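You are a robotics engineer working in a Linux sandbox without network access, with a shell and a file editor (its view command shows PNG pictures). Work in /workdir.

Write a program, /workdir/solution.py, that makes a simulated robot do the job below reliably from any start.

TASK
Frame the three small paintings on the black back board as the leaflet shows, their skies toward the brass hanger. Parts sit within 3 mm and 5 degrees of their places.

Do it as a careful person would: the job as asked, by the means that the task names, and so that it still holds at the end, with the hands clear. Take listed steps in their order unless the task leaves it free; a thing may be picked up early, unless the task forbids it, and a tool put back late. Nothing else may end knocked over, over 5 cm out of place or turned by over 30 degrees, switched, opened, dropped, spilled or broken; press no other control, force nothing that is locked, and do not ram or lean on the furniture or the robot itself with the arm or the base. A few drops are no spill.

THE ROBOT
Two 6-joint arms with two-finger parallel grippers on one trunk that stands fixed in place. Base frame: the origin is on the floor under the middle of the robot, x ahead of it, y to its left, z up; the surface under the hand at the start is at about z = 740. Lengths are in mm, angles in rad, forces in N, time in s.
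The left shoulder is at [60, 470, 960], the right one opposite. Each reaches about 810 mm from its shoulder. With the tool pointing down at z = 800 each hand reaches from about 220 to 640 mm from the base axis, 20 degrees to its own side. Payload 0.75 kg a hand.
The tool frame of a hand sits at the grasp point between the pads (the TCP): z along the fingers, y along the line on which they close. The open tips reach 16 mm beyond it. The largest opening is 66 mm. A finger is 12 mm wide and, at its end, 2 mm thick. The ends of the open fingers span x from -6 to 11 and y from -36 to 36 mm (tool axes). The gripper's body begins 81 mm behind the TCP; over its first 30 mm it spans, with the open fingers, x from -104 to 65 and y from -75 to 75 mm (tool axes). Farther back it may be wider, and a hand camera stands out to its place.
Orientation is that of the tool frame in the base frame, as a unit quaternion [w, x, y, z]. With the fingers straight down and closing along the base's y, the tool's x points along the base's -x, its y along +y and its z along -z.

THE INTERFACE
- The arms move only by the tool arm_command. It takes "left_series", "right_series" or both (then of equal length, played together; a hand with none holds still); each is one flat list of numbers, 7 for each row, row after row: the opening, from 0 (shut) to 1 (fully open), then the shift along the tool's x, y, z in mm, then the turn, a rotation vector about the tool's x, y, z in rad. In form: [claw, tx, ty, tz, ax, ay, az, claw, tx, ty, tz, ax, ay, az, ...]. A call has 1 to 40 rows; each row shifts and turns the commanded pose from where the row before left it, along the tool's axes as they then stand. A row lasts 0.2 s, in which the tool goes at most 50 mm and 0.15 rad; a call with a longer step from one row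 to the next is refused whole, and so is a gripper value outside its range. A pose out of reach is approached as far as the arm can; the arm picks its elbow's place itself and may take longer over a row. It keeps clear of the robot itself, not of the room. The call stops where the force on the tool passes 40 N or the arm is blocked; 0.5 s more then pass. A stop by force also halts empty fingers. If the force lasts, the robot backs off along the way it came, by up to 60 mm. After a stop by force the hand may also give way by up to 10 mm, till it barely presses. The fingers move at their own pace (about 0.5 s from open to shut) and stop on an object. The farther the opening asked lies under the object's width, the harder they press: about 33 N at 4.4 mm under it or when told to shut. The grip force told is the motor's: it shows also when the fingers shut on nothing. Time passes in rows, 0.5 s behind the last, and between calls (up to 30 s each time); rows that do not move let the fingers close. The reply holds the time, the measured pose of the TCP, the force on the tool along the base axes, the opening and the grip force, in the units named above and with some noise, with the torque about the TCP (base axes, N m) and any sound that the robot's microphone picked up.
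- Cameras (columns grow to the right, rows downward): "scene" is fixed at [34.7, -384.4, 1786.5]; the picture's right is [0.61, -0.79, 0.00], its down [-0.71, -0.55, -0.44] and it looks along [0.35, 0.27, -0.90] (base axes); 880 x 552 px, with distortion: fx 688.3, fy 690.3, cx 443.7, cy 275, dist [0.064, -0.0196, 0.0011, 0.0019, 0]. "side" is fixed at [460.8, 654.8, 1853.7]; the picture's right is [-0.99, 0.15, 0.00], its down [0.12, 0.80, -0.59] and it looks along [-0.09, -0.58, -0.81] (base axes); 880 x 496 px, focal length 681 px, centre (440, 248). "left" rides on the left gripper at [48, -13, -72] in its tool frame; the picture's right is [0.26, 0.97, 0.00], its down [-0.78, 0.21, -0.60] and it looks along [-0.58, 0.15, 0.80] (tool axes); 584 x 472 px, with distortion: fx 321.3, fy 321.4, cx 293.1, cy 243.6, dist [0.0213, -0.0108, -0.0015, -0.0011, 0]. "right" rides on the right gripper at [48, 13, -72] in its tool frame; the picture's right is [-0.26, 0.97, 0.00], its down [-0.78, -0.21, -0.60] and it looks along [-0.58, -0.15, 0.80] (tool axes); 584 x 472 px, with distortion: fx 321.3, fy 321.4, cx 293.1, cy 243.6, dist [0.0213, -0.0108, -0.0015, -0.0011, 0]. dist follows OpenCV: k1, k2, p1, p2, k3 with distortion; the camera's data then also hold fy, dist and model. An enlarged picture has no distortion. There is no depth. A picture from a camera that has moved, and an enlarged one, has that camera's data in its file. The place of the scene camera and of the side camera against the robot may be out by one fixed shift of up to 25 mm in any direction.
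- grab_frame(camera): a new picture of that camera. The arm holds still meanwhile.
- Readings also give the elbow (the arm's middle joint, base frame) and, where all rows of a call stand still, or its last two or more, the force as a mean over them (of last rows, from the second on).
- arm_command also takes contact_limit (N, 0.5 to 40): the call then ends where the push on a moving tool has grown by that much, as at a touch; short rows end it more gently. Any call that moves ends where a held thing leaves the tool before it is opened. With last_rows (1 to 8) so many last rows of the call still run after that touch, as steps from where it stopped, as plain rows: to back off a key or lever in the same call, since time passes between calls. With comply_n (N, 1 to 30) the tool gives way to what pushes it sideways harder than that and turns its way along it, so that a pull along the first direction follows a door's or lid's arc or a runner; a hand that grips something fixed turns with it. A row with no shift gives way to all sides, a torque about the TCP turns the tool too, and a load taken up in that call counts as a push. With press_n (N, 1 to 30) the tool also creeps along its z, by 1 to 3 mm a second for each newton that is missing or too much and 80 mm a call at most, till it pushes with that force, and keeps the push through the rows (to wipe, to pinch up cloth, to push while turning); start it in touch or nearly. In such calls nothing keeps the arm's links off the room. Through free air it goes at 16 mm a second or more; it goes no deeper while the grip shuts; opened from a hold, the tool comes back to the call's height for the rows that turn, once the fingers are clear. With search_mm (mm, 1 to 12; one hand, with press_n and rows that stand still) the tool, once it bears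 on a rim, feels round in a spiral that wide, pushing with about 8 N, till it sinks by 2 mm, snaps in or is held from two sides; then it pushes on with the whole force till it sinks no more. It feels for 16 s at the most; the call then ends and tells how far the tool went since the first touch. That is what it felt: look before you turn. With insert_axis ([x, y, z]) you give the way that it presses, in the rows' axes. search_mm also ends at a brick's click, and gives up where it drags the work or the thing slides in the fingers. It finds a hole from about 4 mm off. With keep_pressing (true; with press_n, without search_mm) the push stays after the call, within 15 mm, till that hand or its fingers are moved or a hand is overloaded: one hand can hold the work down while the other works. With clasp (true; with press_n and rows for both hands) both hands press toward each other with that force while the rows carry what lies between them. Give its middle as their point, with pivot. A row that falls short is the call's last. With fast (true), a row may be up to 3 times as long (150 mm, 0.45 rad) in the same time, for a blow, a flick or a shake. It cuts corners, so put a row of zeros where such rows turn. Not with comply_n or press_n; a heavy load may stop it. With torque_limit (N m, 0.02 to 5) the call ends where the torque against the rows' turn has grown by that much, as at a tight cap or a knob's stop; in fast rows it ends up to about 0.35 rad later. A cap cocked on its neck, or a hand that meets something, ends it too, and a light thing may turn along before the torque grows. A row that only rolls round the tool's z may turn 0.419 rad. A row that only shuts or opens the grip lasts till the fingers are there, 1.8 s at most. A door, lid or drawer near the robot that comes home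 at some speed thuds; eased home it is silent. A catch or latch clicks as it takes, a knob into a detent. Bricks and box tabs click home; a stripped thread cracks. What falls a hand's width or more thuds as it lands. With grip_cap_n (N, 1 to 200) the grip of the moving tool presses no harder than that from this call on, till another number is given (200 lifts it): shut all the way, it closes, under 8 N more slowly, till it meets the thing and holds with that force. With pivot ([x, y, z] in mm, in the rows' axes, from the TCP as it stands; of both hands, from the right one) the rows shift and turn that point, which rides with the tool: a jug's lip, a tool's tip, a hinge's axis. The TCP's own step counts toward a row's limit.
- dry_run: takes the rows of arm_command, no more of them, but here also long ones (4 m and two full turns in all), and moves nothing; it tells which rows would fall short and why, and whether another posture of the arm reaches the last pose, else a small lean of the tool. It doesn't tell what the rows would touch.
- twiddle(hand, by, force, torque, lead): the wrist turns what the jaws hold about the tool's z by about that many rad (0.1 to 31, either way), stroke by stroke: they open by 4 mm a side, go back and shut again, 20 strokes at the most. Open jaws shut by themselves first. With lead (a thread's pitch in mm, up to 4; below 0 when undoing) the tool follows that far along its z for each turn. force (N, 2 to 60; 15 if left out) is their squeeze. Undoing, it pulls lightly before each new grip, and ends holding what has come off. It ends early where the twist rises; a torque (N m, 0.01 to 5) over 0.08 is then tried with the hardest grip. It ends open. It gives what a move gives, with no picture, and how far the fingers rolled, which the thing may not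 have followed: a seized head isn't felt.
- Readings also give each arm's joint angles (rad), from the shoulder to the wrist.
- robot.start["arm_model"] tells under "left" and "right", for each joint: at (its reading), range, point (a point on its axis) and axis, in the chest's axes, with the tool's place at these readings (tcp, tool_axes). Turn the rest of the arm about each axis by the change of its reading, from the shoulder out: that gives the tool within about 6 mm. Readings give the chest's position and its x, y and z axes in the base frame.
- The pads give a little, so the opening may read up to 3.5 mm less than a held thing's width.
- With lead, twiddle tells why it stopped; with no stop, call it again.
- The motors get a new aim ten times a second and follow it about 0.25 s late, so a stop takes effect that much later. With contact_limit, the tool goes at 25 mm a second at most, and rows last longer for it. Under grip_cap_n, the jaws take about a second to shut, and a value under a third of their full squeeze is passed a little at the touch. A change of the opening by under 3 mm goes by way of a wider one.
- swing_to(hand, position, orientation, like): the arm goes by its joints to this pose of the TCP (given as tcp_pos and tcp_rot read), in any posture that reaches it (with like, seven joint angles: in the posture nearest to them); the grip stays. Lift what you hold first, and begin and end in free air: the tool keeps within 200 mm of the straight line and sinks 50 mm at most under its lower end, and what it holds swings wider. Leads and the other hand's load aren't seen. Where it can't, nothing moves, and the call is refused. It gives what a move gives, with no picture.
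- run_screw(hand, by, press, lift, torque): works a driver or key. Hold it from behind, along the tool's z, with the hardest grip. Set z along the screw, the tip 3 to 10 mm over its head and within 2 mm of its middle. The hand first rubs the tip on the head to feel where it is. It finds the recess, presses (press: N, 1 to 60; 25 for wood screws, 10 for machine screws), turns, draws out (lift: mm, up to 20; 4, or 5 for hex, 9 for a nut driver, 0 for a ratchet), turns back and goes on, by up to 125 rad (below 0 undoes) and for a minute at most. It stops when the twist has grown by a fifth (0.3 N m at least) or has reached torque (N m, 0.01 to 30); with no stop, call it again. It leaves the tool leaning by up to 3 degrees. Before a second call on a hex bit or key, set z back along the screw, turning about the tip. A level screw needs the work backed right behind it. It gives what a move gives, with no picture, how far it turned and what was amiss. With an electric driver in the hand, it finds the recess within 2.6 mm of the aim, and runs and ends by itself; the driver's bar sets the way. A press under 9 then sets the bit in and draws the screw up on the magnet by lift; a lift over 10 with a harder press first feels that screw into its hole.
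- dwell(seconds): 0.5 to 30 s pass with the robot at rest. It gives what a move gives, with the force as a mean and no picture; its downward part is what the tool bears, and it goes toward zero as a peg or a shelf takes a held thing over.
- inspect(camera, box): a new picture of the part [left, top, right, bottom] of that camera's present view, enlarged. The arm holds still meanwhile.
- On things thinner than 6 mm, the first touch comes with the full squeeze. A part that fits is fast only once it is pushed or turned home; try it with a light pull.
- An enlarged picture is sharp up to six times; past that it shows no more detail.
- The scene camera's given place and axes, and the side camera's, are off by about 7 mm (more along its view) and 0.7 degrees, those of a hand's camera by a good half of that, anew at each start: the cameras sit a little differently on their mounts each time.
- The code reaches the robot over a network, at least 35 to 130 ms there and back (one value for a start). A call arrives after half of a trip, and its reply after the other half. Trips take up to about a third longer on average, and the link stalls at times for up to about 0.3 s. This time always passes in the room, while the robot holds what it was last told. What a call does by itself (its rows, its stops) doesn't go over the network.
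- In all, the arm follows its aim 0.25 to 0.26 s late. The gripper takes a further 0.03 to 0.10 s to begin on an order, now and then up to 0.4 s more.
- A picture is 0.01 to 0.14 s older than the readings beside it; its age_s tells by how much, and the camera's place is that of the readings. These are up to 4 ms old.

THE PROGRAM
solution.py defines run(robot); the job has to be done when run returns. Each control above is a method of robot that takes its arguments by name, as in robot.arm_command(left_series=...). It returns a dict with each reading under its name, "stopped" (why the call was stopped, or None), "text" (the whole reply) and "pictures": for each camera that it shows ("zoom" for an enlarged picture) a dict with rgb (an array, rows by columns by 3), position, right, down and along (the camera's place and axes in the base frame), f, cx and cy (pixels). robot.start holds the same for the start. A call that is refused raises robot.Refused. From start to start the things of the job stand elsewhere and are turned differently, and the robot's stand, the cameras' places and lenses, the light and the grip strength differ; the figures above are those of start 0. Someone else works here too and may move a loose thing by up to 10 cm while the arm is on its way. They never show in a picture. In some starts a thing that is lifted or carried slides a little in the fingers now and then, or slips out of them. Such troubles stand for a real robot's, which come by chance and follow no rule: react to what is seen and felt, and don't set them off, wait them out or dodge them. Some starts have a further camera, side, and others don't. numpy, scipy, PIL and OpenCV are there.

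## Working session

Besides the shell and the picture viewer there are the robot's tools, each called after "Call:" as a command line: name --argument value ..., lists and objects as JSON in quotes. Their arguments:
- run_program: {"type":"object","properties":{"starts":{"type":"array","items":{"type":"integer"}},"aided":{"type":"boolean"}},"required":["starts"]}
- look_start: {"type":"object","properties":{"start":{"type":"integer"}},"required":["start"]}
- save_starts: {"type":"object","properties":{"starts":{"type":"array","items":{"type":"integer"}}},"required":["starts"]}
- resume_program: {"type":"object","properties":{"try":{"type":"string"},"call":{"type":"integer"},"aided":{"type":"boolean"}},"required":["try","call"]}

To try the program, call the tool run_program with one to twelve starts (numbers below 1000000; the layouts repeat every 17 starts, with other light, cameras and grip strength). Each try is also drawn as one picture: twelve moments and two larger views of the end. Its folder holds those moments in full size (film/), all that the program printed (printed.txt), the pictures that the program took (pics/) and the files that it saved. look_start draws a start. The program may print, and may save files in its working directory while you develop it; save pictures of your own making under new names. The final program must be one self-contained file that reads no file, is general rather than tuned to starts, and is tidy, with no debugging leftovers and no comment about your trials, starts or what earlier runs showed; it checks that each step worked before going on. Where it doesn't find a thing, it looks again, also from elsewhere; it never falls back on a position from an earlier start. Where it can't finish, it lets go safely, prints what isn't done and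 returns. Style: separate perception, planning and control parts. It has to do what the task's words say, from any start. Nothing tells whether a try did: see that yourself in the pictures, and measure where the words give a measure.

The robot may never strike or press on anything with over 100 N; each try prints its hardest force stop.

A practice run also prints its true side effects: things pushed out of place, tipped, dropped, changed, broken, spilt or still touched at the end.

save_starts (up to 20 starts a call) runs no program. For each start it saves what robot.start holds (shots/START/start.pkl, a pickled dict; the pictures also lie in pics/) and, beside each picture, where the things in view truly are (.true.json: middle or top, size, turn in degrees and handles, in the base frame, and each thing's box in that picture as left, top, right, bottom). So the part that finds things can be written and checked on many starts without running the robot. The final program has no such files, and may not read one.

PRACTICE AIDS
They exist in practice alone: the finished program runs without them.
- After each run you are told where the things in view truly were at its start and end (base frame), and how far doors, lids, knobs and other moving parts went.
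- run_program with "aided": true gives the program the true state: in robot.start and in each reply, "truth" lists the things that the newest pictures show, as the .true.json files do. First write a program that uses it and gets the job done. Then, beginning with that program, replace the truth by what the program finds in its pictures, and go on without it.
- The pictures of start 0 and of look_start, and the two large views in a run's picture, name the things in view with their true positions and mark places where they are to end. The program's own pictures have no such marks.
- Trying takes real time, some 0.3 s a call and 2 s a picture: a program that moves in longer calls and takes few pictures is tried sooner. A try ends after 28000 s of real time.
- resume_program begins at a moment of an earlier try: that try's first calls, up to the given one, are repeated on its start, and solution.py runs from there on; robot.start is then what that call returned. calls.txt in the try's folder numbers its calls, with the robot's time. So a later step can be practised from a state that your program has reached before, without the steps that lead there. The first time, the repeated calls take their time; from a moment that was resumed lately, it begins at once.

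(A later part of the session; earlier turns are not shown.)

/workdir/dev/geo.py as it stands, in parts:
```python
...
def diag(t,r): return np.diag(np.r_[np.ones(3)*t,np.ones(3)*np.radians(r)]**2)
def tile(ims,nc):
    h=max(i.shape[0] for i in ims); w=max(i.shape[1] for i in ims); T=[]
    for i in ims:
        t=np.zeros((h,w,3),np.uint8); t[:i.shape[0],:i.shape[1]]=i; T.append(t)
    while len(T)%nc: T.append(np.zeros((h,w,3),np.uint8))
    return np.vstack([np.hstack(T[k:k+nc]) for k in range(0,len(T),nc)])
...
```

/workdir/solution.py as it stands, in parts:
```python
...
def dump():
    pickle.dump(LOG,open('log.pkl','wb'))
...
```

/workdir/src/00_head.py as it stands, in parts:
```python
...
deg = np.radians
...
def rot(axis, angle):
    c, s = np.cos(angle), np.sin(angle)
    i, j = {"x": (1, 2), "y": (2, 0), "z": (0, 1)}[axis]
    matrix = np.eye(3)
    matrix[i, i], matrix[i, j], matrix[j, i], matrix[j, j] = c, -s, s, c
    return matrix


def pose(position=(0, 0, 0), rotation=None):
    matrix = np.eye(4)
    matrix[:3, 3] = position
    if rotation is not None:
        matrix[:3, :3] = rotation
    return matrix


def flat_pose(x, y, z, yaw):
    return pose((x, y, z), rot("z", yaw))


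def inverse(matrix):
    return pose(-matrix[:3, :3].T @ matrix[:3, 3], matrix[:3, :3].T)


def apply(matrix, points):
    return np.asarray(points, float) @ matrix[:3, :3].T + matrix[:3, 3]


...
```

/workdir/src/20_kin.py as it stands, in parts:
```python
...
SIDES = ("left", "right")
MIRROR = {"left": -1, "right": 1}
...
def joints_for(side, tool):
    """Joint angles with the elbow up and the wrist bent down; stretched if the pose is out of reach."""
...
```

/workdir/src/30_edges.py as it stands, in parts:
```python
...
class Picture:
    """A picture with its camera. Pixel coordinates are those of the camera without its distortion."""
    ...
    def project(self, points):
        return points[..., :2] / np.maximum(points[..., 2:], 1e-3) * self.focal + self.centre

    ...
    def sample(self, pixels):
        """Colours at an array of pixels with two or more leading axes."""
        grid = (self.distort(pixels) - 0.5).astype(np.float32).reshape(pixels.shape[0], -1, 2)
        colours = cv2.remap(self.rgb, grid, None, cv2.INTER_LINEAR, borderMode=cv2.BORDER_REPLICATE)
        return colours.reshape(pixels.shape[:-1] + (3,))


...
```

```bash
cd /workdir; cat dev/base0.py; cat dev/g4.py; cat dev/util.py; cat tab.py
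```

```text
import numpy as np, cv2, pickle, time
from scipy.spatial.transform import Rotation as Rot
np.set_printoptions(precision=2, suppress=True, linewidth=200)
def q2R(q): return Rot.from_quat([q[1],q[2],q[3],q[0]]).as_matrix()
def down(yaw, lean=0.0):
    R0=np.diag([-1.,1,-1])
    return Rot.from_euler('z',yaw).as_matrix()@R0@Rot.from_euler('y',lean).as_matrix()
class Arm:
    def __init__(s,robot,name):
        s.r=robot; s.n=name; s.last=robot.start
        s.p=np.array(s.last[name+'_tcp_pos']); s.R=q2R(s.last[name+'_tcp_rot']); s.claw=1.0
    def meas(s):
        return np.array(s.last[s.n+'_tcp_pos']), q2R(s.last[s.n+'_tcp_rot'])
    def rows(s,p,R,step=35,astep=0.12):
        p=np.array(p,float)
        rv=Rot.from_matrix(s.R.T@R).as_rotvec()
        n=int(max(1,np.ceil(np.linalg.norm(p-s.p)/step),np.ceil(np.linalg.norm(rv)/astep)))
        out=[];Rc=s.R.copy();d=(p-s.p)/n
        for i in range(n):
            out+= [s.claw,*(Rc.T@d),*(rv/n)]
            Rc=Rc@Rot.from_rotvec(rv/n).as_matrix()
        return [float(x) for x in out]
    def go(s,p,R=None,step=35,hold=0,**kw):
        R=s.R if R is None else R
        rows=s.rows(p,R,step)+[s.claw,0,0,0,0,0,0]*hold
        for k in range(0,len(rows),280):
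            s.last=s.r.arm_command(**{s.n+'_series':rows[k:k+280]},**kw)
        s.p=np.array(p,float); s.R=R
        s.show()
        return s.last
    def show(s,tag=''):
        mp,mR=s.meas()
        print(tag,s.n,'t',s.last['t'],'cmd',s.p,'err',mp-s.p,'rot',np.degrees(Rot.from_matrix(mR@s.R.T).as_rotvec()),'F',s.last[s.n+'_contact_force'],'w',s.last[s.n+'_gripper_width'],s.last[s.n+'_finger_force'],s.last['stopped'],list(s.last.get('pictures',{})))
    def grip(s,c,n=1,**kw):
        s.claw=c
        s.last=s.r.arm_command(**{s.n+'_series':[c,0,0,0,0,0,0]*n},**kw); s.show('grip')
LOG=[]
def keep(tag,r):
    LOG.append((tag,r)); return r
def dump():
    pickle.dump(LOG,open('log.pkl','wb'))
def Ry(a): return Rot.from_euler('y',a).as_matrix()
def Rz(a): return Rot.from_euler('z',a).as_matrix()
UP=np.hypot(59.55,300); UPA=np.arctan2(59.55,300)
def fk(side,q):
    s=-1 if side=='left' else 1
    R=Rz(s*q[0])@Ry(q[1]); p=np.array([60,-470*s,960.])+R@[59.55,0,300]
    R=R@Ry(q[2]); p=p+R@[0,0,300]; R=R@Rz(s*q[3])@Ry(q[4])@Rz(s*q[5])
    return p+R@[0,0,199.75],R
def ik(side,p,R):
    s=-1 if side=='left' else 1
    w=p-199.75*R[:,2]-np.array([60,-470*s,960.])
    a=np.arctan2(w[1],w[0]); r=np.hypot(w[0],w[1]); d=np.linalg.norm(w)
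    e=np.arccos(np.clip((d*d-UP*UP-300*300)/(2*UP*300),-1,1))
    sh=np.arctan2(r,w[2])-np.arctan2(300*np.sin(e),UP+300*np.cos(e))
    q1=sh-UPA; q2=e+UPA
    M=(Rz(a)@Ry(q1+q2)).T@R
    return np.array([s*a,q1,q2,s*np.arctan2(M[1,2],M[0,2]),np.arccos(M[2,2]),s*np.arctan2(M[2,1],-M[2,0])])
def box_at(pic,P,half):
    d=np.array(P)-pic['position']; x=d@pic['right'];y=d@pic['down'];z=d@pic['along']
    u=pic['cx']+pic['f']*x/z; v=pic['cy']+pic['f']*y/z; h=half*pic['f']/z
    return [float(u-h*1.6),float(v-h),float(u+h*1.6),float(v+h)]
def settle(a,p,R,n=5,verbose=True):
    if not hasattr(a,'band'): a.band=np.array([[-3,-5,-12,-6,-3,-5],[3,22,4,6,8,5]])*1e-3
    qt=ik(a.n,np.array(p,float),R)
    for i in range(n):
        qm=ik(a.n,*a.meas()); qc=ik(a.n,a.p,a.R); need=qt-qm; e=qm-qc
        if np.linalg.norm(a.meas()[0]-p)<0.6 and np.abs(need).max()<0.004: break
        lag=np.where(need>0,np.minimum(e,a.band[0]),np.maximum(e,a.band[1]))
        new=np.where(np.abs(need)>[.0006,.0008,.001,.002,.002,.002],qt-lag,qc)
        a.go(*fk(a.n,new),hold=1)
        if verbose: print('      left',a.meas()[0]-p,np.round(1000*(qt-ik(a.n,*a.meas())),1))
def goq(a,q):
    q0=ik(a.n,a.p,a.R) if not hasattr(a,'q') else a.q
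    n=int(np.ceil(np.abs(q-q0).max()/0.05)); rows=[]
    for k in range(1,n+1):
        p,R=fk(a.n,q0+(q-q0)*k/n); rows+=a.rows(p,R,45,0.14); a.p,a.R=p,R
    for k in range(0,len(rows),280): a.last=a.r.arm_command(**{a.n+'_series':rows[k:k+280]})
    a.q=q; a.show('goq')
def zoom(robot,cam,P,half):
    pic=robot.start['pictures'][cam]; b=box_at(pic,P,half); h,w=pic['rgb'].shape[:2]
    b=[max(0,b[0]),max(0,b[1]),min(w,b[2]),min(h,b[3])]
    try: return robot.inspect(camera=cam,box=b)
    except robot.Refused as e: print('refused',e)
from g3 import *
def coarse(pic,solids,at):
    s=EdgeSamples(pic,[Body(solids,at)],[0],1.0)
    k=s.solid<2; P=s.local[k]; n=s.normal[k]
    inward=cast_rays([Body(solids,at)],pic.rays(s.pixels[k]+n))[1][:,0]==0
    n=n*np.where(inward,-1,1)[:,None]
    best=np.zeros(3)
    for step,gap in ((2.0,6),(0.7,2.5)):
        grid=best+step*np.array(list(itertools.product(range(-6,7),repeat=3)))
        px=pic.project(apply(at,P[None]+grid[:,None]))
        o=pic.sample(px+gap*n).mean(-1); i=pic.sample(px-gap*n).mean(-1)
        sc=(np.tanh(3*(o-i)/(o+i+10))*pic.contains(px,gap)).sum(1)
        best=grid[sc.argmax()]
    return at@pose(best)
g=dict(G); g.update(sxo=17,bx=15,bz=-46,br=10,by0=4,by1=20,sy0=3)
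P=[]
for s in (0,12,15):
    for t,e in pickle.load(open(f'../runs/007_start{s}/log.pkl','rb')):
        if t=='f': P.append((Picture(e[2]['pictures'][e[0]]),e[1][e[0]+'_gripper_width'],(s,e[0])))
for s in range(17):
    st=pickle.load(open(f'../shots/{s}/start.pkl','rb'))
    for n in ('left','right'):
        if s not in (0,12,15): P.append((Picture(st['pictures'][n]),66.0,(s,n)))
at={}
for pic,w,grp in P:
    if w>65: at[grp]=coarse(pic,fing(g,w),inverse(MOUNTS[grp[1]]))
names=['fxp','fxm','fz','ft','fy0','sxp','sxm','sy0','sy1','sxo','bx','bz','br','by0','by1']
for it in range(14):
    obs=[]; calib.width=max(0.8,5*0.8**it)
    for pic,w,grp in P:
        fn=(lambda w:lambda g:fing(g,w))(w)
        s=EdgeSamples(pic,[Body(fn(g),at[grp])],[0],12); obs.append((pic,fn,grp,Fit(at[grp],None,0,0,s)))
    C=np.linalg.inv(diag(2.5,0.25))
    g,st=calib(obs,g,names,lambda grp:(C,difference(at[grp],inverse(MOUNTS[grp[1]]))),1.0,use=lambda so,s,sp:np.where(s.solid<2,1,0.1))
    for grp in at: at[grp]=nudged(at[grp],st[grp])
D=np.array([difference(inverse(MOUNTS[k[1]]),v) for k,v in at.items()]); D[:,3:]*=57.3
print(D.mean(0),D.std(0),np.abs(D).max(0)); print(D[:6])
pickle.dump((g,at),open('g4.pkl','wb'))
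ims=[]
for pic,w,grp in [P[i] for i in (6,9,11,14,22,26)]:
    b=[Body(fing(g,w),at[grp])]; fit=fit_bodies(pic,b,[0],at[grp],diag(0.3,0.1)); ims.append(draw(pic,b,[fit])); print(fit.support,difference(at[grp],fit.at))
cv2.imwrite('../v/a.png',tile(ims,3))
import pickle,numpy as np,cv2,json,glob
from scipy.spatial.transform import Rotation as Rot
np.set_printoptions(precision=2,suppress=True,linewidth=200)
def loadpic(path):
    d=json.load(open(path.replace('.png','.json')))
    d['rgb']=cv2.imread(path)[:,:,::-1].copy(); return d
class Cam:
    def __init__(s,d):
        s.rgb=d['rgb']; R=np.array([d['right'],d['down'],d['along']],float).T
        u,_,v=np.linalg.svd(R); s.R=u@v; s.p=np.array(d['position'],float)
        s.K=np.array([[d['f'],0,d['cx']],[0,d.get('fy',d['f']),d['cy']],[0,0,1.]]); s.dist=np.array(d.get('dist',np.zeros(5)),float)
    def proj(s,P):
        Q=(np.asarray(P,float).reshape(-1,3)-s.p)@s.R
        return cv2.projectPoints(Q,np.zeros(3),np.zeros(3),s.K,s.dist)[0].reshape(-1,2)
    def ray(s,uv):
        n=cv2.undistortPoints(np.asarray(uv,float).reshape(-1,1,2),s.K,s.dist).reshape(-1,2)
        return np.c_[n,np.ones(len(n))]@s.R.T
    def onplane(s,uv,z):
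        r=s.ray(uv); return s.p+r*((z-s.p[2])/r[:,2])[:,None]
def Rz(a): return Rot.from_euler('z',a).as_matrix()
import json,glob,pickle,numpy as np,sys
for i in range(17):
    T={}
    for f in glob.glob(f'shots/{i}/pics/*.true.json'):
        for t in json.load(open(f))['things']:
            T[(t['name'],tuple(t['centre']))]=t
    s=pickle.load(open(f'shots/{i}/start.pkl','rb'))
    print(i, 'L',s['left_tcp_pos'],'R',s['right_tcp_pos'],'cam',s['pictures']['scene']['position'], 'f',s['pictures']['scene']['f'],s['pictures']['left']['f'],s['pictures']['right']['f'], s['pictures']['left']['rgb'].shape,'side' in s['pictures'], s['chest position'], s['arm_model']['left']['point'][1])
    print('    ',' | '.join(f"{k[0][:5]} {t['centre'][0]:.0f},{t['centre'][1]:.0f},{t['centre'][2]:.0f} {t['yaw']:.0f}" for k,t in sorted(T.items())))
```

```bash
cd /workdir; rm dev/g5.pkl; df -h . | tail -1; python3 tab.py; cat dev/g9.py; cat dev/g10.py; cat shots/0/pics/*scene.true.json | head -c 2500
```

```text
/dev/vda        252G  1.9G   80G   3% /
0 L [286.0, 36.1, 1061.7] R [414.0, -264.3, 1034.1] cam [  34.7 -384.4 1786.5] f 688.3 321.3 321.3 (472, 584, 3) True [-0.0, 0.0, 959.9] [60.0, 470.0, 0.0]
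     back  433,-134,750 -70 | field 579,124,749 -167 | fores 433,148,749 -90 | lake  300,201,749 118 | leafl 769,-97,873 -88 | long  258,-86,751 -94 | long  384,-575,751 48 | short 459,-398,751 4 | short 495,-344,751 3
1 L [343.3, 78.5, 1023.3] R [413.4, -219.8, 997.6] cam [  25.    92.8 2179.2] f 725.5 321.3 321.3 (472, 584, 3) True [0.1, 0.1, 959.9] [60.0, 470.0, 0.0]
     back  498,-74,750 -5 | field 575,284,749 54 | fores 579,124,749 -86 | lake  332,124,749 72 | leafl 810,-90,873 -88 | long  298,-64,751 -99 | long  585,-449,751 2 | short 368,-341,751 -10 | short 442,-237,751 17
2 L [286.8, 30.7, 1074.6] R [361.5, -282.7, 1019.5] cam [ 197.7 -245.  1797.5] f 651.3 321.3 321.3 (472, 584, 3) True [-0.0, 0.3, 960.0] [60.0, 470.0, 0.0]
     back  448,-130,750 -90 | field 356,188,749 23 | fores 434,77,749 -90 | lake  282,50,749 -44 | leafl 754,-213,873 -95 | long  260,-175,751 -100 | long  403,-514,751 -167 | short 501,-426,751 -5 | short 589,-121,751 101
3 L [363.6, 204.8, 1007.3] R [319.6, -150.1, 1066.4] cam [  67.7 -283.7 1860.7] f 719.3 321.3 321.3 (472, 584, 3) True [-0.1, -0.1, 960.0] [60.0, 470.0, 0.0]
     back  517,-7,750 -172 | field 435,366,749 -73 | fores 602,234,749 163 | lake  428,234,749 -52 | long  289,-24,751 -87 | long  610,-404,751 118 | short 405,-301,751 160 | short 518,-205,751 -7
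4 L [277.0, 82.4, 1055.3] R [482.1, -347.8, 993.3] cam [ 100.4  141.8 2161.2] f 725.5 321.3 321.3 (472, 584, 3) True [0.1, -0.1, 960.3] [60.0, 470.0, 0.0]
     back  531,-84,750 -112 | easel 575,-725,851 -90 | field 567,163,749 125 | fores 343,288,749 29 | lake  332,185,749 91 | leafl 800,-74,873 -90 | long  349,-162,751 -95 | long  495,-470,751 139 | short 505,-335,751 2 | short 563,-278,751 176 | squar 475,-700,753 -97
5 L [348.0, 51.8, 1006.1] R [314.1, -161.9, 1075.5] cam [ 235.5 -238.1 1811.5] f 725.5 321.3 321.3 (472, 584, 3) True [0.0, 0.1, 960.0] [60.0, 470.0, 0.0]
     back  539,-155,750 22 | field 674,256,749 96 | fores 536,91,749 -61 | lake  528,217,749 77 | long  517,14,751 -178 | long  580,-532,751 23 | short 427,-425,751 -12 | short 540,-329,751 4
6 L [375.2, 182.7, 995.0] R [379.7, -171.9, 999.3] cam [ 227.1 -131.3 1834.5] f 725.5 321.3 321.3 (472, 584, 3) True [-0.1, -0.1, 960.0] [60.0, 470.0, 0.0]
     back  522,-46,750 -85 | field 522,360,749 58 | fores 443,222,749 83 | lake  375,339,749 138 | leafl 771,-112,873 -84 | long  316,30,751 -87 | long  379,-429,751 130 | short 357,-213,751 86 | short 504,-232,751 -5
7 L [331.4, 123.5, 1048.9] R [387.7, -152.5, 977.5] cam [ 371.6 -177.3 1829.9] f 652.8 321.3 321.3 (472, 584, 3) True [0.1, -0.1, 960.0] [60.0, 470.0, 0.0]
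     back  541,-25,750 -97 | field 687,288,749 -119 | fores 532,197,749 -110 | lake  381,198,749 -124 | long  346,-64,751 69 | long  583,-374,751 -7 | short 419,-292,751 18 | short 542,-212,751 -180
8 L [341.6, 85.7, 1004.7] R [379.3, -172.6, 971.6] cam [ 308.9  185.2 1753.3] f 488.9 321.3 321.3 (472, 584, 3) True [-0.1, 0.1, 959.9] [60.0, 470.0, 0.0]
     back  528,-69,750 -85 | field 580,265,749 152 | fores 426,172,749 -151 | lake  454,291,749 89 | leafl 793,-151,873 -97 | long  319,-101,751 -83 | long  428,-437,751 -176 | short 470,-295,751 4 | short 536,-378,751 4
9 L [394.2, 133.9, 951.0] R [406.4, -205.2, 987.2] cam [8.6000e+00 6.0000e-01 1.7791e+03] f 633.4 321.3 321.3 (472, 584, 3) True [-0.1, -0.0, 959.8] [60.0, 470.0, 0.0]
     back  492,-101,750 -97 | field 550,193,749 -72 | fores 402,180,749 -25 | lake  373,304,749 -122 | leafl 748,-30,873 -87 | long  261,-55,751 -87 | long  318,-484,751 126 | short 344,-190,751 -87 | short 508,-276,751 3
10 L [335.6, 108.0, 1005.4] R [388.7, -259.9, 998.4] cam [ 375.4 -242.2 2222.1] f 725.5 321.3 321.3 (472, 584, 3) True [0.1, 0.2, 960.0] [60.0, 470.0, 0.0]
     back  512,-86,750 -86 | field 698,190,749 -66 | fores 503,112,749 79 | lake  443,262,749 -51 | long  342,-80,751 -87 | long  559,-489,751 34 | short 434,-373,751 2 | short 468,-288,751 9
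11 L [339.9, 94.1, 999.4] R [338.6, -244.8, 1084.4] cam [ 208.5  121.1 1800.4] f 585.7 321.3 321.3 (472, 584, 3) True [0.1, 0.0, 960.0] [60.0, 470.0, 0.0]
     back  504,-124,750 15 | field 569,91,749 120 | fores 416,248,749 99 | lake  460,140,749 171 | long  309,-44,751 -96 | long  458,-573,751 -33 | short 454,-313,751 175 | short 466,-444,751 -14
12 L [338.0, 100.7, 1032.1] R [327.1, -132.2, 1028.5] cam [ 236.7  130.9 1830.8] f 594.2 321.3 321.3 (472, 584, 3) True [0.1, -0.2, 960.1] [60.0, 470.0, 0.0]
     back  466,15,750 5 | field 519,321,749 -151 | fores 608,204,749 105 | lake  407,195,749 77 | long  277,-11,751 -89 | long  489,-388,751 -10 | short 317,-274,751 89 | short 446,-177,751 27
13 L [330.9, 121.7, 1036.4] R [362.9, -206.3, 1051.4] cam [ 318.4 -266.  1730.1] f 688.2 321.3 321.3 (472, 584, 3) True [0.1, 0.1, 960.0] [60.0, 470.0, 0.0]
     back  521,-23,750 -178 | field 486,288,749 -168 | fores 588,179,749 -2 | lake  421,163,749 -95 | long  316,-96,751 104 | long  439,-289,751 -2 | short 430,-347,751 1 | short 483,-199,751 -177
14 L [415.1, 766.2, 976.9] R [312.8, -164.5, 1051.7] cam [ 221.5  141.1 1968.4] f 725.5 321.3 321.3 (472, 584, 3) True [-0.1, -0.0, 960.0] [60.0, 470.0, 0.0]
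     back  578,-18,750 -8 | field 716,349,749 22 | fores 676,188,749 -24 | lake  549,214,749 99 | long  365,-70,751 -99 | long  480,-419,751 -176 | short 473,-353,751 179 | short 591,-231,751 30
15 L [269.0, 106.3, 1072.5] R [361.2, -208.8, 1057.5] cam [  55.7  101.3 2201.3] f 725.5 321.3 321.3 (472, 584, 3) True [0.1, 0.0, 960.1] [60.0, 470.0, 0.0]
     back  492,-38,750 -75 | field 498,361,749 -89 | fores 539,206,749 69 | lake  347,246,749 -77 | long  313,1,751 -80 | long  579,-454,751 -112 | short 385,-231,751 6 | short 413,-320,751 -6
16 L [282.9, 56.4, 1066.1] R [312.0, -164.1, 1048.3] cam [ 564.7 -178.2 1838.1] f 589.2 321.3 321.3 (472, 584, 3) True [0.1, 0.1, 960.0] [60.0, 470.0, 0.0]
     back  475,-87,750 -75 | field 505,286,749 -47 | fores 336,161,749 -104 | lake  344,271,749 -161 | long  246,-67,751 89 | long  406,-496,751 67 | short 440,-342,751 0 | short 466,-297,751 3
from geo import *
from scipy.optimize import least_squares
D=pickle.load(open('g7.pkl','rb'))
def loads(n,q):
    P,A,T=chain(n,q); pts=[(P[1]+P[2])/2,(P[2]+P[3])/2,T[:3,3]-110*T[:3,2]]; m=[0.8,0.9,0.9]; first=[1,2,5]
    return np.array([sum(mk*np.cross(p-P[j],[0,0,-9.81e-3])@A[j] for p,mk,f in zip(pts,m,first) if j<=f) for j in range(6)])
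def model(x,o,n,opt):
    q=joints_for(n,o['tool']); dq=x[:6].copy()
    if 'sag' in opt: dq+=x[6:12]*o['load']
    if 'fr' in opt: dq+=x[12:18]*(q-joints_for(n,o['cmd']))
    if 'gain' in opt: dq+=x[28:34]*(q-[0.7,0.7,1.2,0,1.2,0])
    T=forward(n,q+dq)
    if 'tool' in opt: T=nudged(T,x[18:24])
    c=o['B'][:3,3]
    return pose(c+[x[24],x[25],x[26]*('z' in opt)])@flat_pose(0,0,0,x[27])@pose(-c)@T
sig=np.r_[[.05]*6,[.003]*6,[.5]*6,[2]*3,[.01]*3,[.5,.5,2,.006],[.02]*6]
for s in (0,12,15):
  for n in SIDES:
    O=[o for o in D if o['s']==s and o['n']==n and o['sup']>0.8]
    for o in O: o['load']=loads(n,joints_for(n,o['tool']))
    for opt in ([],['z'],['sag'],['sag','z','tool'],['sag','z','tool','fr','gain']):
        def res(x,raw=False):
            r=np.array([difference(model(x,o,n,opt),o['true']) for o in O])
            if raw: return r
            return np.r_[(r/[.4,.4,.4,.002,.002,.002]).ravel(),x/sig]
        x=least_squares(res,np.zeros(34),x_scale=sig).x; r=res(x,True); r[:,3:]*=57.3
        print(s,n,opt,r.std(0))
        if opt==['sag'] : print('      dq',np.round(x[:6]*1000),'sag',np.round(x[6:12]*1000,1))
        if len(opt)==3: print('      dq',np.round(x[:6]*1000),'sag',np.round(x[6:12]*1000,1),'tool',x[18:21],np.round(x[21:24]*1000),'base',x[24:27])
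        if len(opt)==5: print('      fr',x[12:18],'gain',np.round(x[28:]*1000))
from geo import *
obsrc=[]
for s in (0,12,15):
    log=pickle.load(open(f'../runs/007_start{s}/log.pkl','rb'))
    for t,e in log:
        if t=='mz' and e[1]:
            pic=Picture(e[1]['pictures']['zoom']); tr=e[0]; lng='long' in tr['name']; best=None
            fn=(lambda g:moulding(g,g['ll'])) if lng else moulding
            for fl in (0,np.pi):
                g=dict(G,ll=132.5); at=inverse(pic.told)@flat_pose(*tr['centre'][:2],740,deg(tr['yaw'])+fl)
                b=[Body(fn(g),at)]; f=fit_bodies(pic,b,[0],at,np.diag(np.r_[12,12,10,deg([.7,.7,1])]**2))
                if best is None or f.count>best.count: best=f; k=fl
            print(s,tr['name'],round(best.support,2),k)
            if best.support>0.6: obsrc.append([pic,fn,best.at,None,best.at])
D=pickle.load(open('g5.pkl','rb')); D7=pickle.load(open('g7.pkl','rb')); FI=fingers(G,66); k=0
for o,o7 in zip([o for o in D if 'fat' in o],D7):
    if o['tag']!='h': continue
    st=pickle.load(open(f"../runs/007_start{o['s']}/log.pkl",'rb'))[0][1] if k!=o['s']+100 else st; k=o['s']+100
    for tr in st['truth']:
        if 'moulding' in tr['name']:
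            lng='long' in tr['name']; fn=(lambda g:moulding(g,g['ll'])) if lng else moulding
            at=o7['at']@inverse(o['B'])@flat_pose(*tr['centre'][:2],740,deg(tr['yaw']))
            if not(30<at[2,3]<260): continue
            b=[Body(fn(dict(G,ll=132.5)),at),Body(FI,o['fat'])]; f=fit_bodies(o['pic'],b,[0],at,np.diag(np.r_[2,2,.3,deg([.1,.1,1])]**2))
            if f.support>0.6 and f.count>60: obsrc.append([o['pic'],fn,f.at,o['fat'],at])
print(len(obsrc)); g=dict(G,ll=132.5)
for it in range(5):
    obs=[]; calib.width=max(0.7,2*0.7**it)
    for i,(pic,fn,at,fat,_) in enumerate(obsrc):
        obs.append((pic,fn,i,Fit(at,None,0,0,EdgeSamples(pic,[Body(fn(g),at)]+([Body(FI,fat)] if fat is not None else []),[0],5))))
    pr=lambda i:(np.linalg.inv(np.diag((np.r_[12,12,10,deg([.7,.7,1])] if obsrc[i][3] is None else np.r_[2,2,.3,deg([.1,.1,1])])**2)),difference(obsrc[i][2],obsrc[i][4]))
    g,st=calib(obs,g,['mw','mh','ml','ll','g0','g1','gh','ge'],pr,1.0)
    for i,o in enumerate(obsrc): o[2]=nudged(o[2],st[i])
ims=[]
for i in list(range(len(obsrc)))[12::max(1,(len(obsrc)-12)//6)][:6]:
    ims.append(draw(obs[i][0],[],[fit_bodies(obs[i][0],[Body(obsrc[i][1](g),obsrc[i][2]),Body(FI,obsrc[i][3])],[0],obsrc[i][2],diag(.5,.1))]))
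cv2.imwrite('../v/a.png',tile(ims,3))
{"time_s": 0.0, "things": [{"name": "back board", "centre": [433.0, -134.0, 750.0], "size": [266.0, 194.0, 21.0], "yaw": -70.0, "tilt": 0, "foot_top_z": [740.0, 761.0], "box": [381, 228, 558, 367]}, {"name": "forest painting", "centre": [433.0, 148.0, 749.0], "size": [54.0, 96.0, 18.0], "yaw": -90.0, "tilt": 0, "foot_top_z": [740.0, 758.0], "box": [321, 167, 378, 225]}, {"name": "lake painting", "centre": [300.0, 201.0, 749.0], "size": [54.0, 96.0, 18.0], "yaw": 118.0, "tilt": 0, "foot_top_z": [740.0, 758.0], "box": [247, 204, 297, 262]}, {"name": "field painting", "centre": [579.0, 124.0, 749.0], "size": [54.0, 96.0, 18.0], "yaw": -167.0, "tilt": 0, "foot_top_z": [740.0, 758.0], "box": [381, 125, 442, 172]}, {"name": "long frame moulding", "centre": [258.0, -86.0, 751.0], "size": [265.0, 22.0, 22.0], "yaw": -94.0, "tilt": 0, "foot_top_z": [740.0, 761.0], "box": [322, 299, 443, 413]}, {"name": "long frame moulding", "centre": [384.0, -575.0, 751.0], "size": [265.0, 22.0, 22.0], "yaw": 48.0, "tilt": 0, "foot_top_z": [740.0, 761.0], "box": [670, 394, 739, 557]}, {"name": "short frame moulding", "centre": [495.0, -344.0, 751.0], "size": [167.0, 22.0, 22.0], "yaw": 3.0, "tilt": 0, "foot_top_z": [740.0, 761.0], "box": [611, 296, 640, 341]}, {"name": "short frame moulding", "centre": [459.0, -398.0, 751.0], "size": [167.0, 22.0, 22.0], "yaw": 4.0, "tilt": 0, "foot_top_z": [740.0, 761.0], "box": [609, 332, 657, 408]}, {"name": "leaflet", "centre": [769.0, -97.0, 873.0], "size": [420.0, 193.0, 265.0], "yaw": -88.0, "tilt": 0, "foot_top_z": [740.0, 1005.0], "box": [448, -6, 755, 242]}]}
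```

View /workdir/start0/pics/000_scene.png

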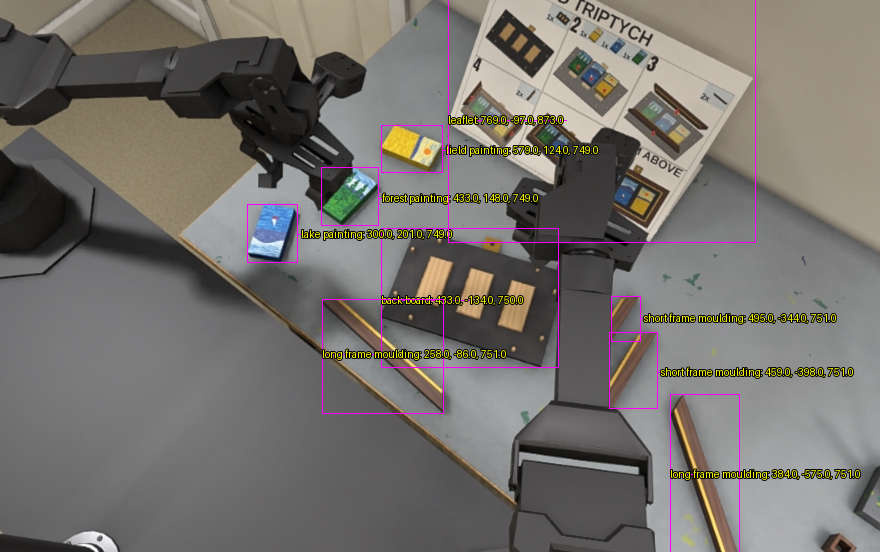

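```bash
cd /workdir/dev; cat > p0.py <<'EOF'
from geo import *
import glob,json
rows=[]
def rect(pic,at,hx,hy,z,res):
    xs=np.arange(-hx,hx,res)+res/2; ys=np.arange(hy,-hy,-res)-res/2
    X,Y=np.meshgrid(xs,ys); P=np.stack([X,Y,np.full_like(X,z)],-1)
    return pic.sample(pic.project(apply(at,P))).clip(0,255).astype(np.uint8)
ims=[]
for s in (0,12,15):
    log=pickle.load(open(f'../runs/007_start{s}/log.pkl','rb'))
    for t,e in log:
        if t=='mz' and e[1]: print(s,e[0]['name'])
for nm in ('forest','lake','field'):
  for s in range(17):
    st=pickle.load(open(f'../shots/{s}/start.pkl','rb'))
    T=json.load(open(glob.glob(f'../shots/{s}/pics/*scene.true.json')[0]))['things']
    pic=Picture(st['pictures']['scene']); im=np.zeros((150,110,3),np.uint8)
    for tr in T:
        if nm in tr['name']:
            im=rect(pic,inverse(pic.told)@flat_pose(*tr['centre'][:2],740,deg(tr['yaw'])),55,75,18,1.0)[:,:,::-1]
    ims.append(im)
cv2.imwrite('../v/a.png',tile(ims,17))
EOF
python3 p0.py
```

```text
0 long frame moulding
0 long frame moulding
0 short frame moulding
0 short frame moulding
12 long frame moulding
12 long frame moulding
12 short frame moulding
12 short frame moulding
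15 long frame moulding
15 long frame moulding
15 short frame moulding
15 short frame moulding
```

View /workdir/v/a.png

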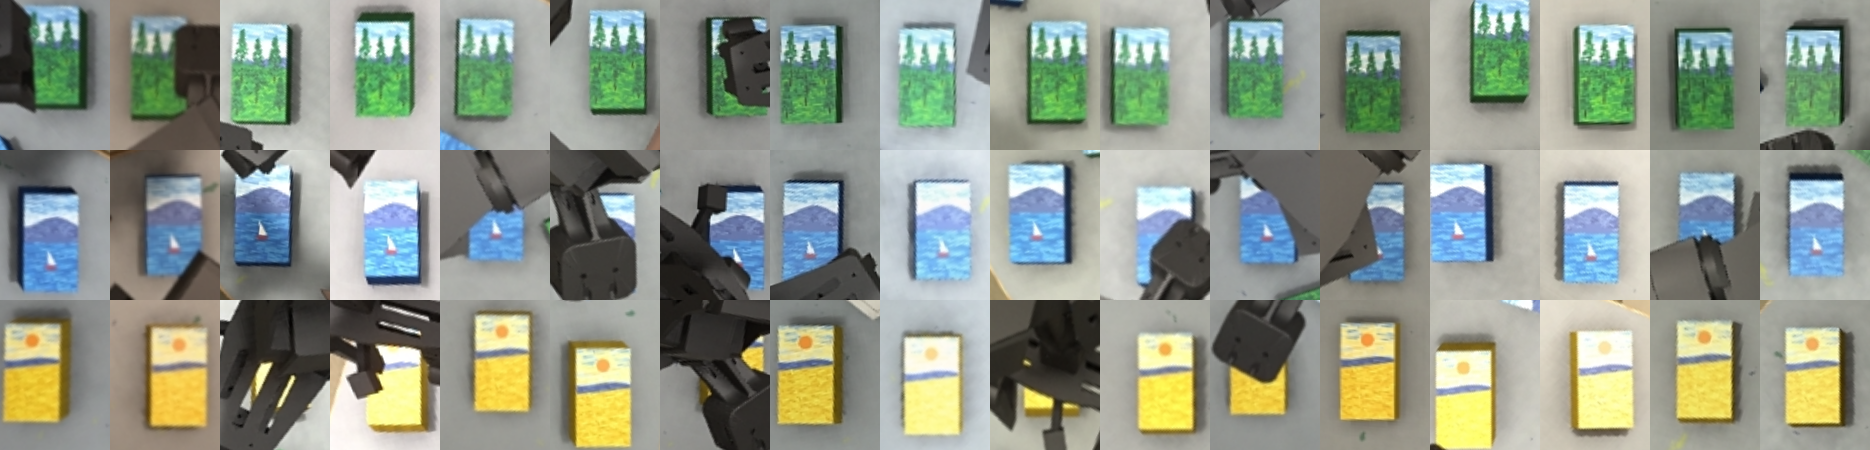

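```bash
cd /workdir; tail -5 runs/007_start0/printed.txt | cut -c1-300; head -c 600 runs/007_start0/calls.txt; cat src/00_head.py src/20_kin.py > solution.py; cat >> solution.py <<'EOF'

import pickle
np.set_printoptions(precision=2, suppress=True, linewidth=200)
def quat(T):
    x,y,z,w=Rotation.from_matrix(T[:3,:3]).as_quat(); return [float(v) for v in (w,x,y,z)]
def reading(r,n):
    q=r[n+'_tcp_rot']; return pose(r[n+'_tcp_pos'],Rotation.from_quat([q[1],q[2],q[3],q[0]]).as_matrix())
def down(x,y,z,yaw,lean=0): return pose((x,y,z),rot('z',yaw)@np.diag([-1.,1,-1])@rot('y',lean))
def swing(robot,n,T):
    q=joints_for(n,T)
    r=robot.swing_to(hand=n,position=[float(v) for v in T[:3,3]],orientation=quat(T),like=[float(v) for v in np.insert(q,2,0)])
    print(n,'t',r['t'],'lag',np.round(1000*(joints_for(n,reading(r,n))-q),1),'q',q,r[n+'_joint angles'],r['stopped'],list(r.get('pictures',{})))
    return r
def run(robot):
    LOG=[('start',robot.start)]
    for n in SIDES:
        s=-MIRROR[n]
        swing(robot,n,down(175,s*669,1060,s*deg(60)))
    for c in ('scene','side'):
        if c in robot.start['pictures']: LOG.append((c,robot.grab_frame(camera=c)))
    for n in SIDES:
        s=-MIRROR[n]
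        for p in ((330,s*400,1020,0),(330,s*130,1020,0)):
            r=swing(robot,n,down(*p,-0.3)); LOG.append((n,(r,robot.grab_frame(camera=n))))
        if n=='left': swing(robot,n,down(175,s*669,1060,s*deg(60)))
    print(r['text'][-300:])
    pickle.dump(LOG,open('log.pkl','wb'))
EOF
```

```text
 right t 354.0 cmd [ 457.09 -157.31  858.54] err [-0.79  0.21 -7.44] rot [-0.54  0.46 -0.3 ] F [8.2, 7.6, -2.9] w 65.6 0.0 None []
 right t 355.2 cmd [ 464.5  -156.89  871.66] err [ -3.6   -3.31 -11.66] rot [-0.93  0.99 -0.29] F [0.1, 0.0, -3.5] w 65.6 0.0 None []
 right t 356.4 cmd [ 444.5  -176.89  931.66] err [ 1.    1.69 -6.26] rot [-0.37 -0.   -0.13] F [8.2, 7.2, -0.5] w 65.6 0.1 None []
goq right t 366.4 cmd [ 330. -480. 1000.] err [0.7 0.3 0.2] rot [ 0.46 -0.34  0.34] F [6.8, -0.5, 1.4] w 65.6 0.1 None []
............................................................................................................................................................................................................................................................................................................
1 5.8 s arm_command
2 9.1 s arm_command
3 9.2 s grab_frame
4 9.4 s inspect
5 9.6 s inspect
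6 9.7 s inspect
7 9.9 s inspect
8 10.1 s inspect
9 10.2 s inspect
10 14.7 s arm_command
11 16.3 s arm_command
12 16.5 s grab_frame
13 17.9 s arm_command
14 18.1 s grab_frame
15 19.6 s arm_command
16 19.7 s grab_frame
17 21.2 s arm_command
18 21.3 s grab_frame
19 22.8 s arm_command
20 22.9 s grab_frame
21 26.2 s arm_command
22 27.2 s arm_command
23 27.4 s grab_frame
24 28.4 s arm_command
25 28.6 s grab_frame
26 29.7 s arm_command
27 29.8 s grab_frame
28 35.7 s arm_command
29 36.8 s arm_command
30 36.9 s g
```

Call:
run_program --starts '[17]' --aided true

```text
start 17: the program ran to its end; ended at 17 s after 13 calls; force stops 0; side effects: none; picture: runs/008_start17/film.png
truly, at the start (base frame, mm): back board middle [433.0, -134.0, 750.0], turned -70.0 degrees; forest painting middle [433.0, 148.0, 749.0], turned -90.0 degrees; lake painting middle [300.0, 201.0, 749.0], turned 118.0 degrees; field painting middle [579.0, 125.0, 749.0], turned -167.0 degrees; long frame moulding middle [258.0, -86.0, 751.0], turned -94.0 degrees; long frame moulding middle [384.0, -575.0, 751.0], turned 48.0 degrees; short frame moulding middle [495.0, -343.0, 751.0], turned 3.0 degrees; short frame moulding middle [459.0, -397.0, 751.0], turned 4.0 degrees
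truly, at the end (base frame, mm): back board middle [433.0, -134.0, 750.0], turned -70.0 degrees; forest painting middle [433.0, 148.0, 749.0], turned -90.0 degrees; lake painting middle [300.0, 201.0, 749.0], turned 118.0 degrees; field painting middle [579.0, 125.0, 749.0], turned -167.0 degrees; long frame moulding middle [258.0, -86.0, 751.0], turned -94.0 degrees; long frame moulding middle [384.0, -575.0, 751.0], turned 48.0 degrees; short frame moulding middle [495.0, -343.0, 751.0], turned 3.0 degrees; short frame moulding middle [459.0, -397.0, 751.0], turned 4.0 degrees
left t 3.0 lag [ 4.5 17.8 -3.   2.5  5.   2.8] q [-1.05 -0.43  1.99 -0.    1.58  0.  ] [-1.04, -0.41, 0.0, 1.99, 0.002, 1.583, 0.003] None []
right t 5.7 lag [ 4.1  9.7  3.2 -0.8  0.4  2.4] q [-1.05 -0.43  1.99  0.    1.58  0.  ] [-1.042, -0.417, 0.0, 1.993, -0.002, 1.58, 0.003] None []
left t 8.2 lag [-0.6 16.6 -1.1  1.3  6.3 -0.6] q [ 0.32 -0.44  2.17 -0.1   1.13  0.35] [0.319, -0.424, 0.0, 2.164, -0.103, 1.14, 0.349] None []
left t 9.8 lag [-0.2  5.5 14.6  4.5  1.3 -0.8] q [ 1.02  0.15  1.55 -0.26  1.29  1.07] [1.014, 0.152, 0.0, 1.564, -0.258, 1.297, 1.065] None []
left t 13.0 lag [-0.1 14.4  0.9  0.2 -3.7  2.6] q [-1.05 -0.43  1.99 -0.    1.58  0.  ] [-1.045, -0.412, 0.0, 1.991, 0.0, 1.576, 0.003] None []
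right t 15.2 lag [-6.7 10.   3.1  6.3 -1.4 -8. ] q [ 0.32 -0.44  2.17 -0.1   1.13  0.35] [0.314, -0.429, 0.0, 2.168, -0.098, 1.134, 0.344] None []
right t 16.9 lag [-0.9  5.1 13.8  7.5  1.6 -2.3] q [ 1.02  0.15  1.55 -0.26  1.29  1.07] [1.014, 0.15, 0.0, 1.564, -0.257, 1.295, 1.066] None []
.2, -2.2]
right_ft_torque: [0.17, -0.04, 0.07]
right_gripper_width: 65.8
right_finger_force: 0.1
right_joint angles: [1.014, 0.15, 0.0, 1.564, -0.257, 1.295, 1.066]
right_elbow: [115.7, -381.5, 1251.5]
chest position: [-0.0, 0.1, 960.0]
chest axes: [[1.0, 0.0, 0.0], [0.0, 1.0, 0.0], [0.0, 0.0, 1.0]]
```

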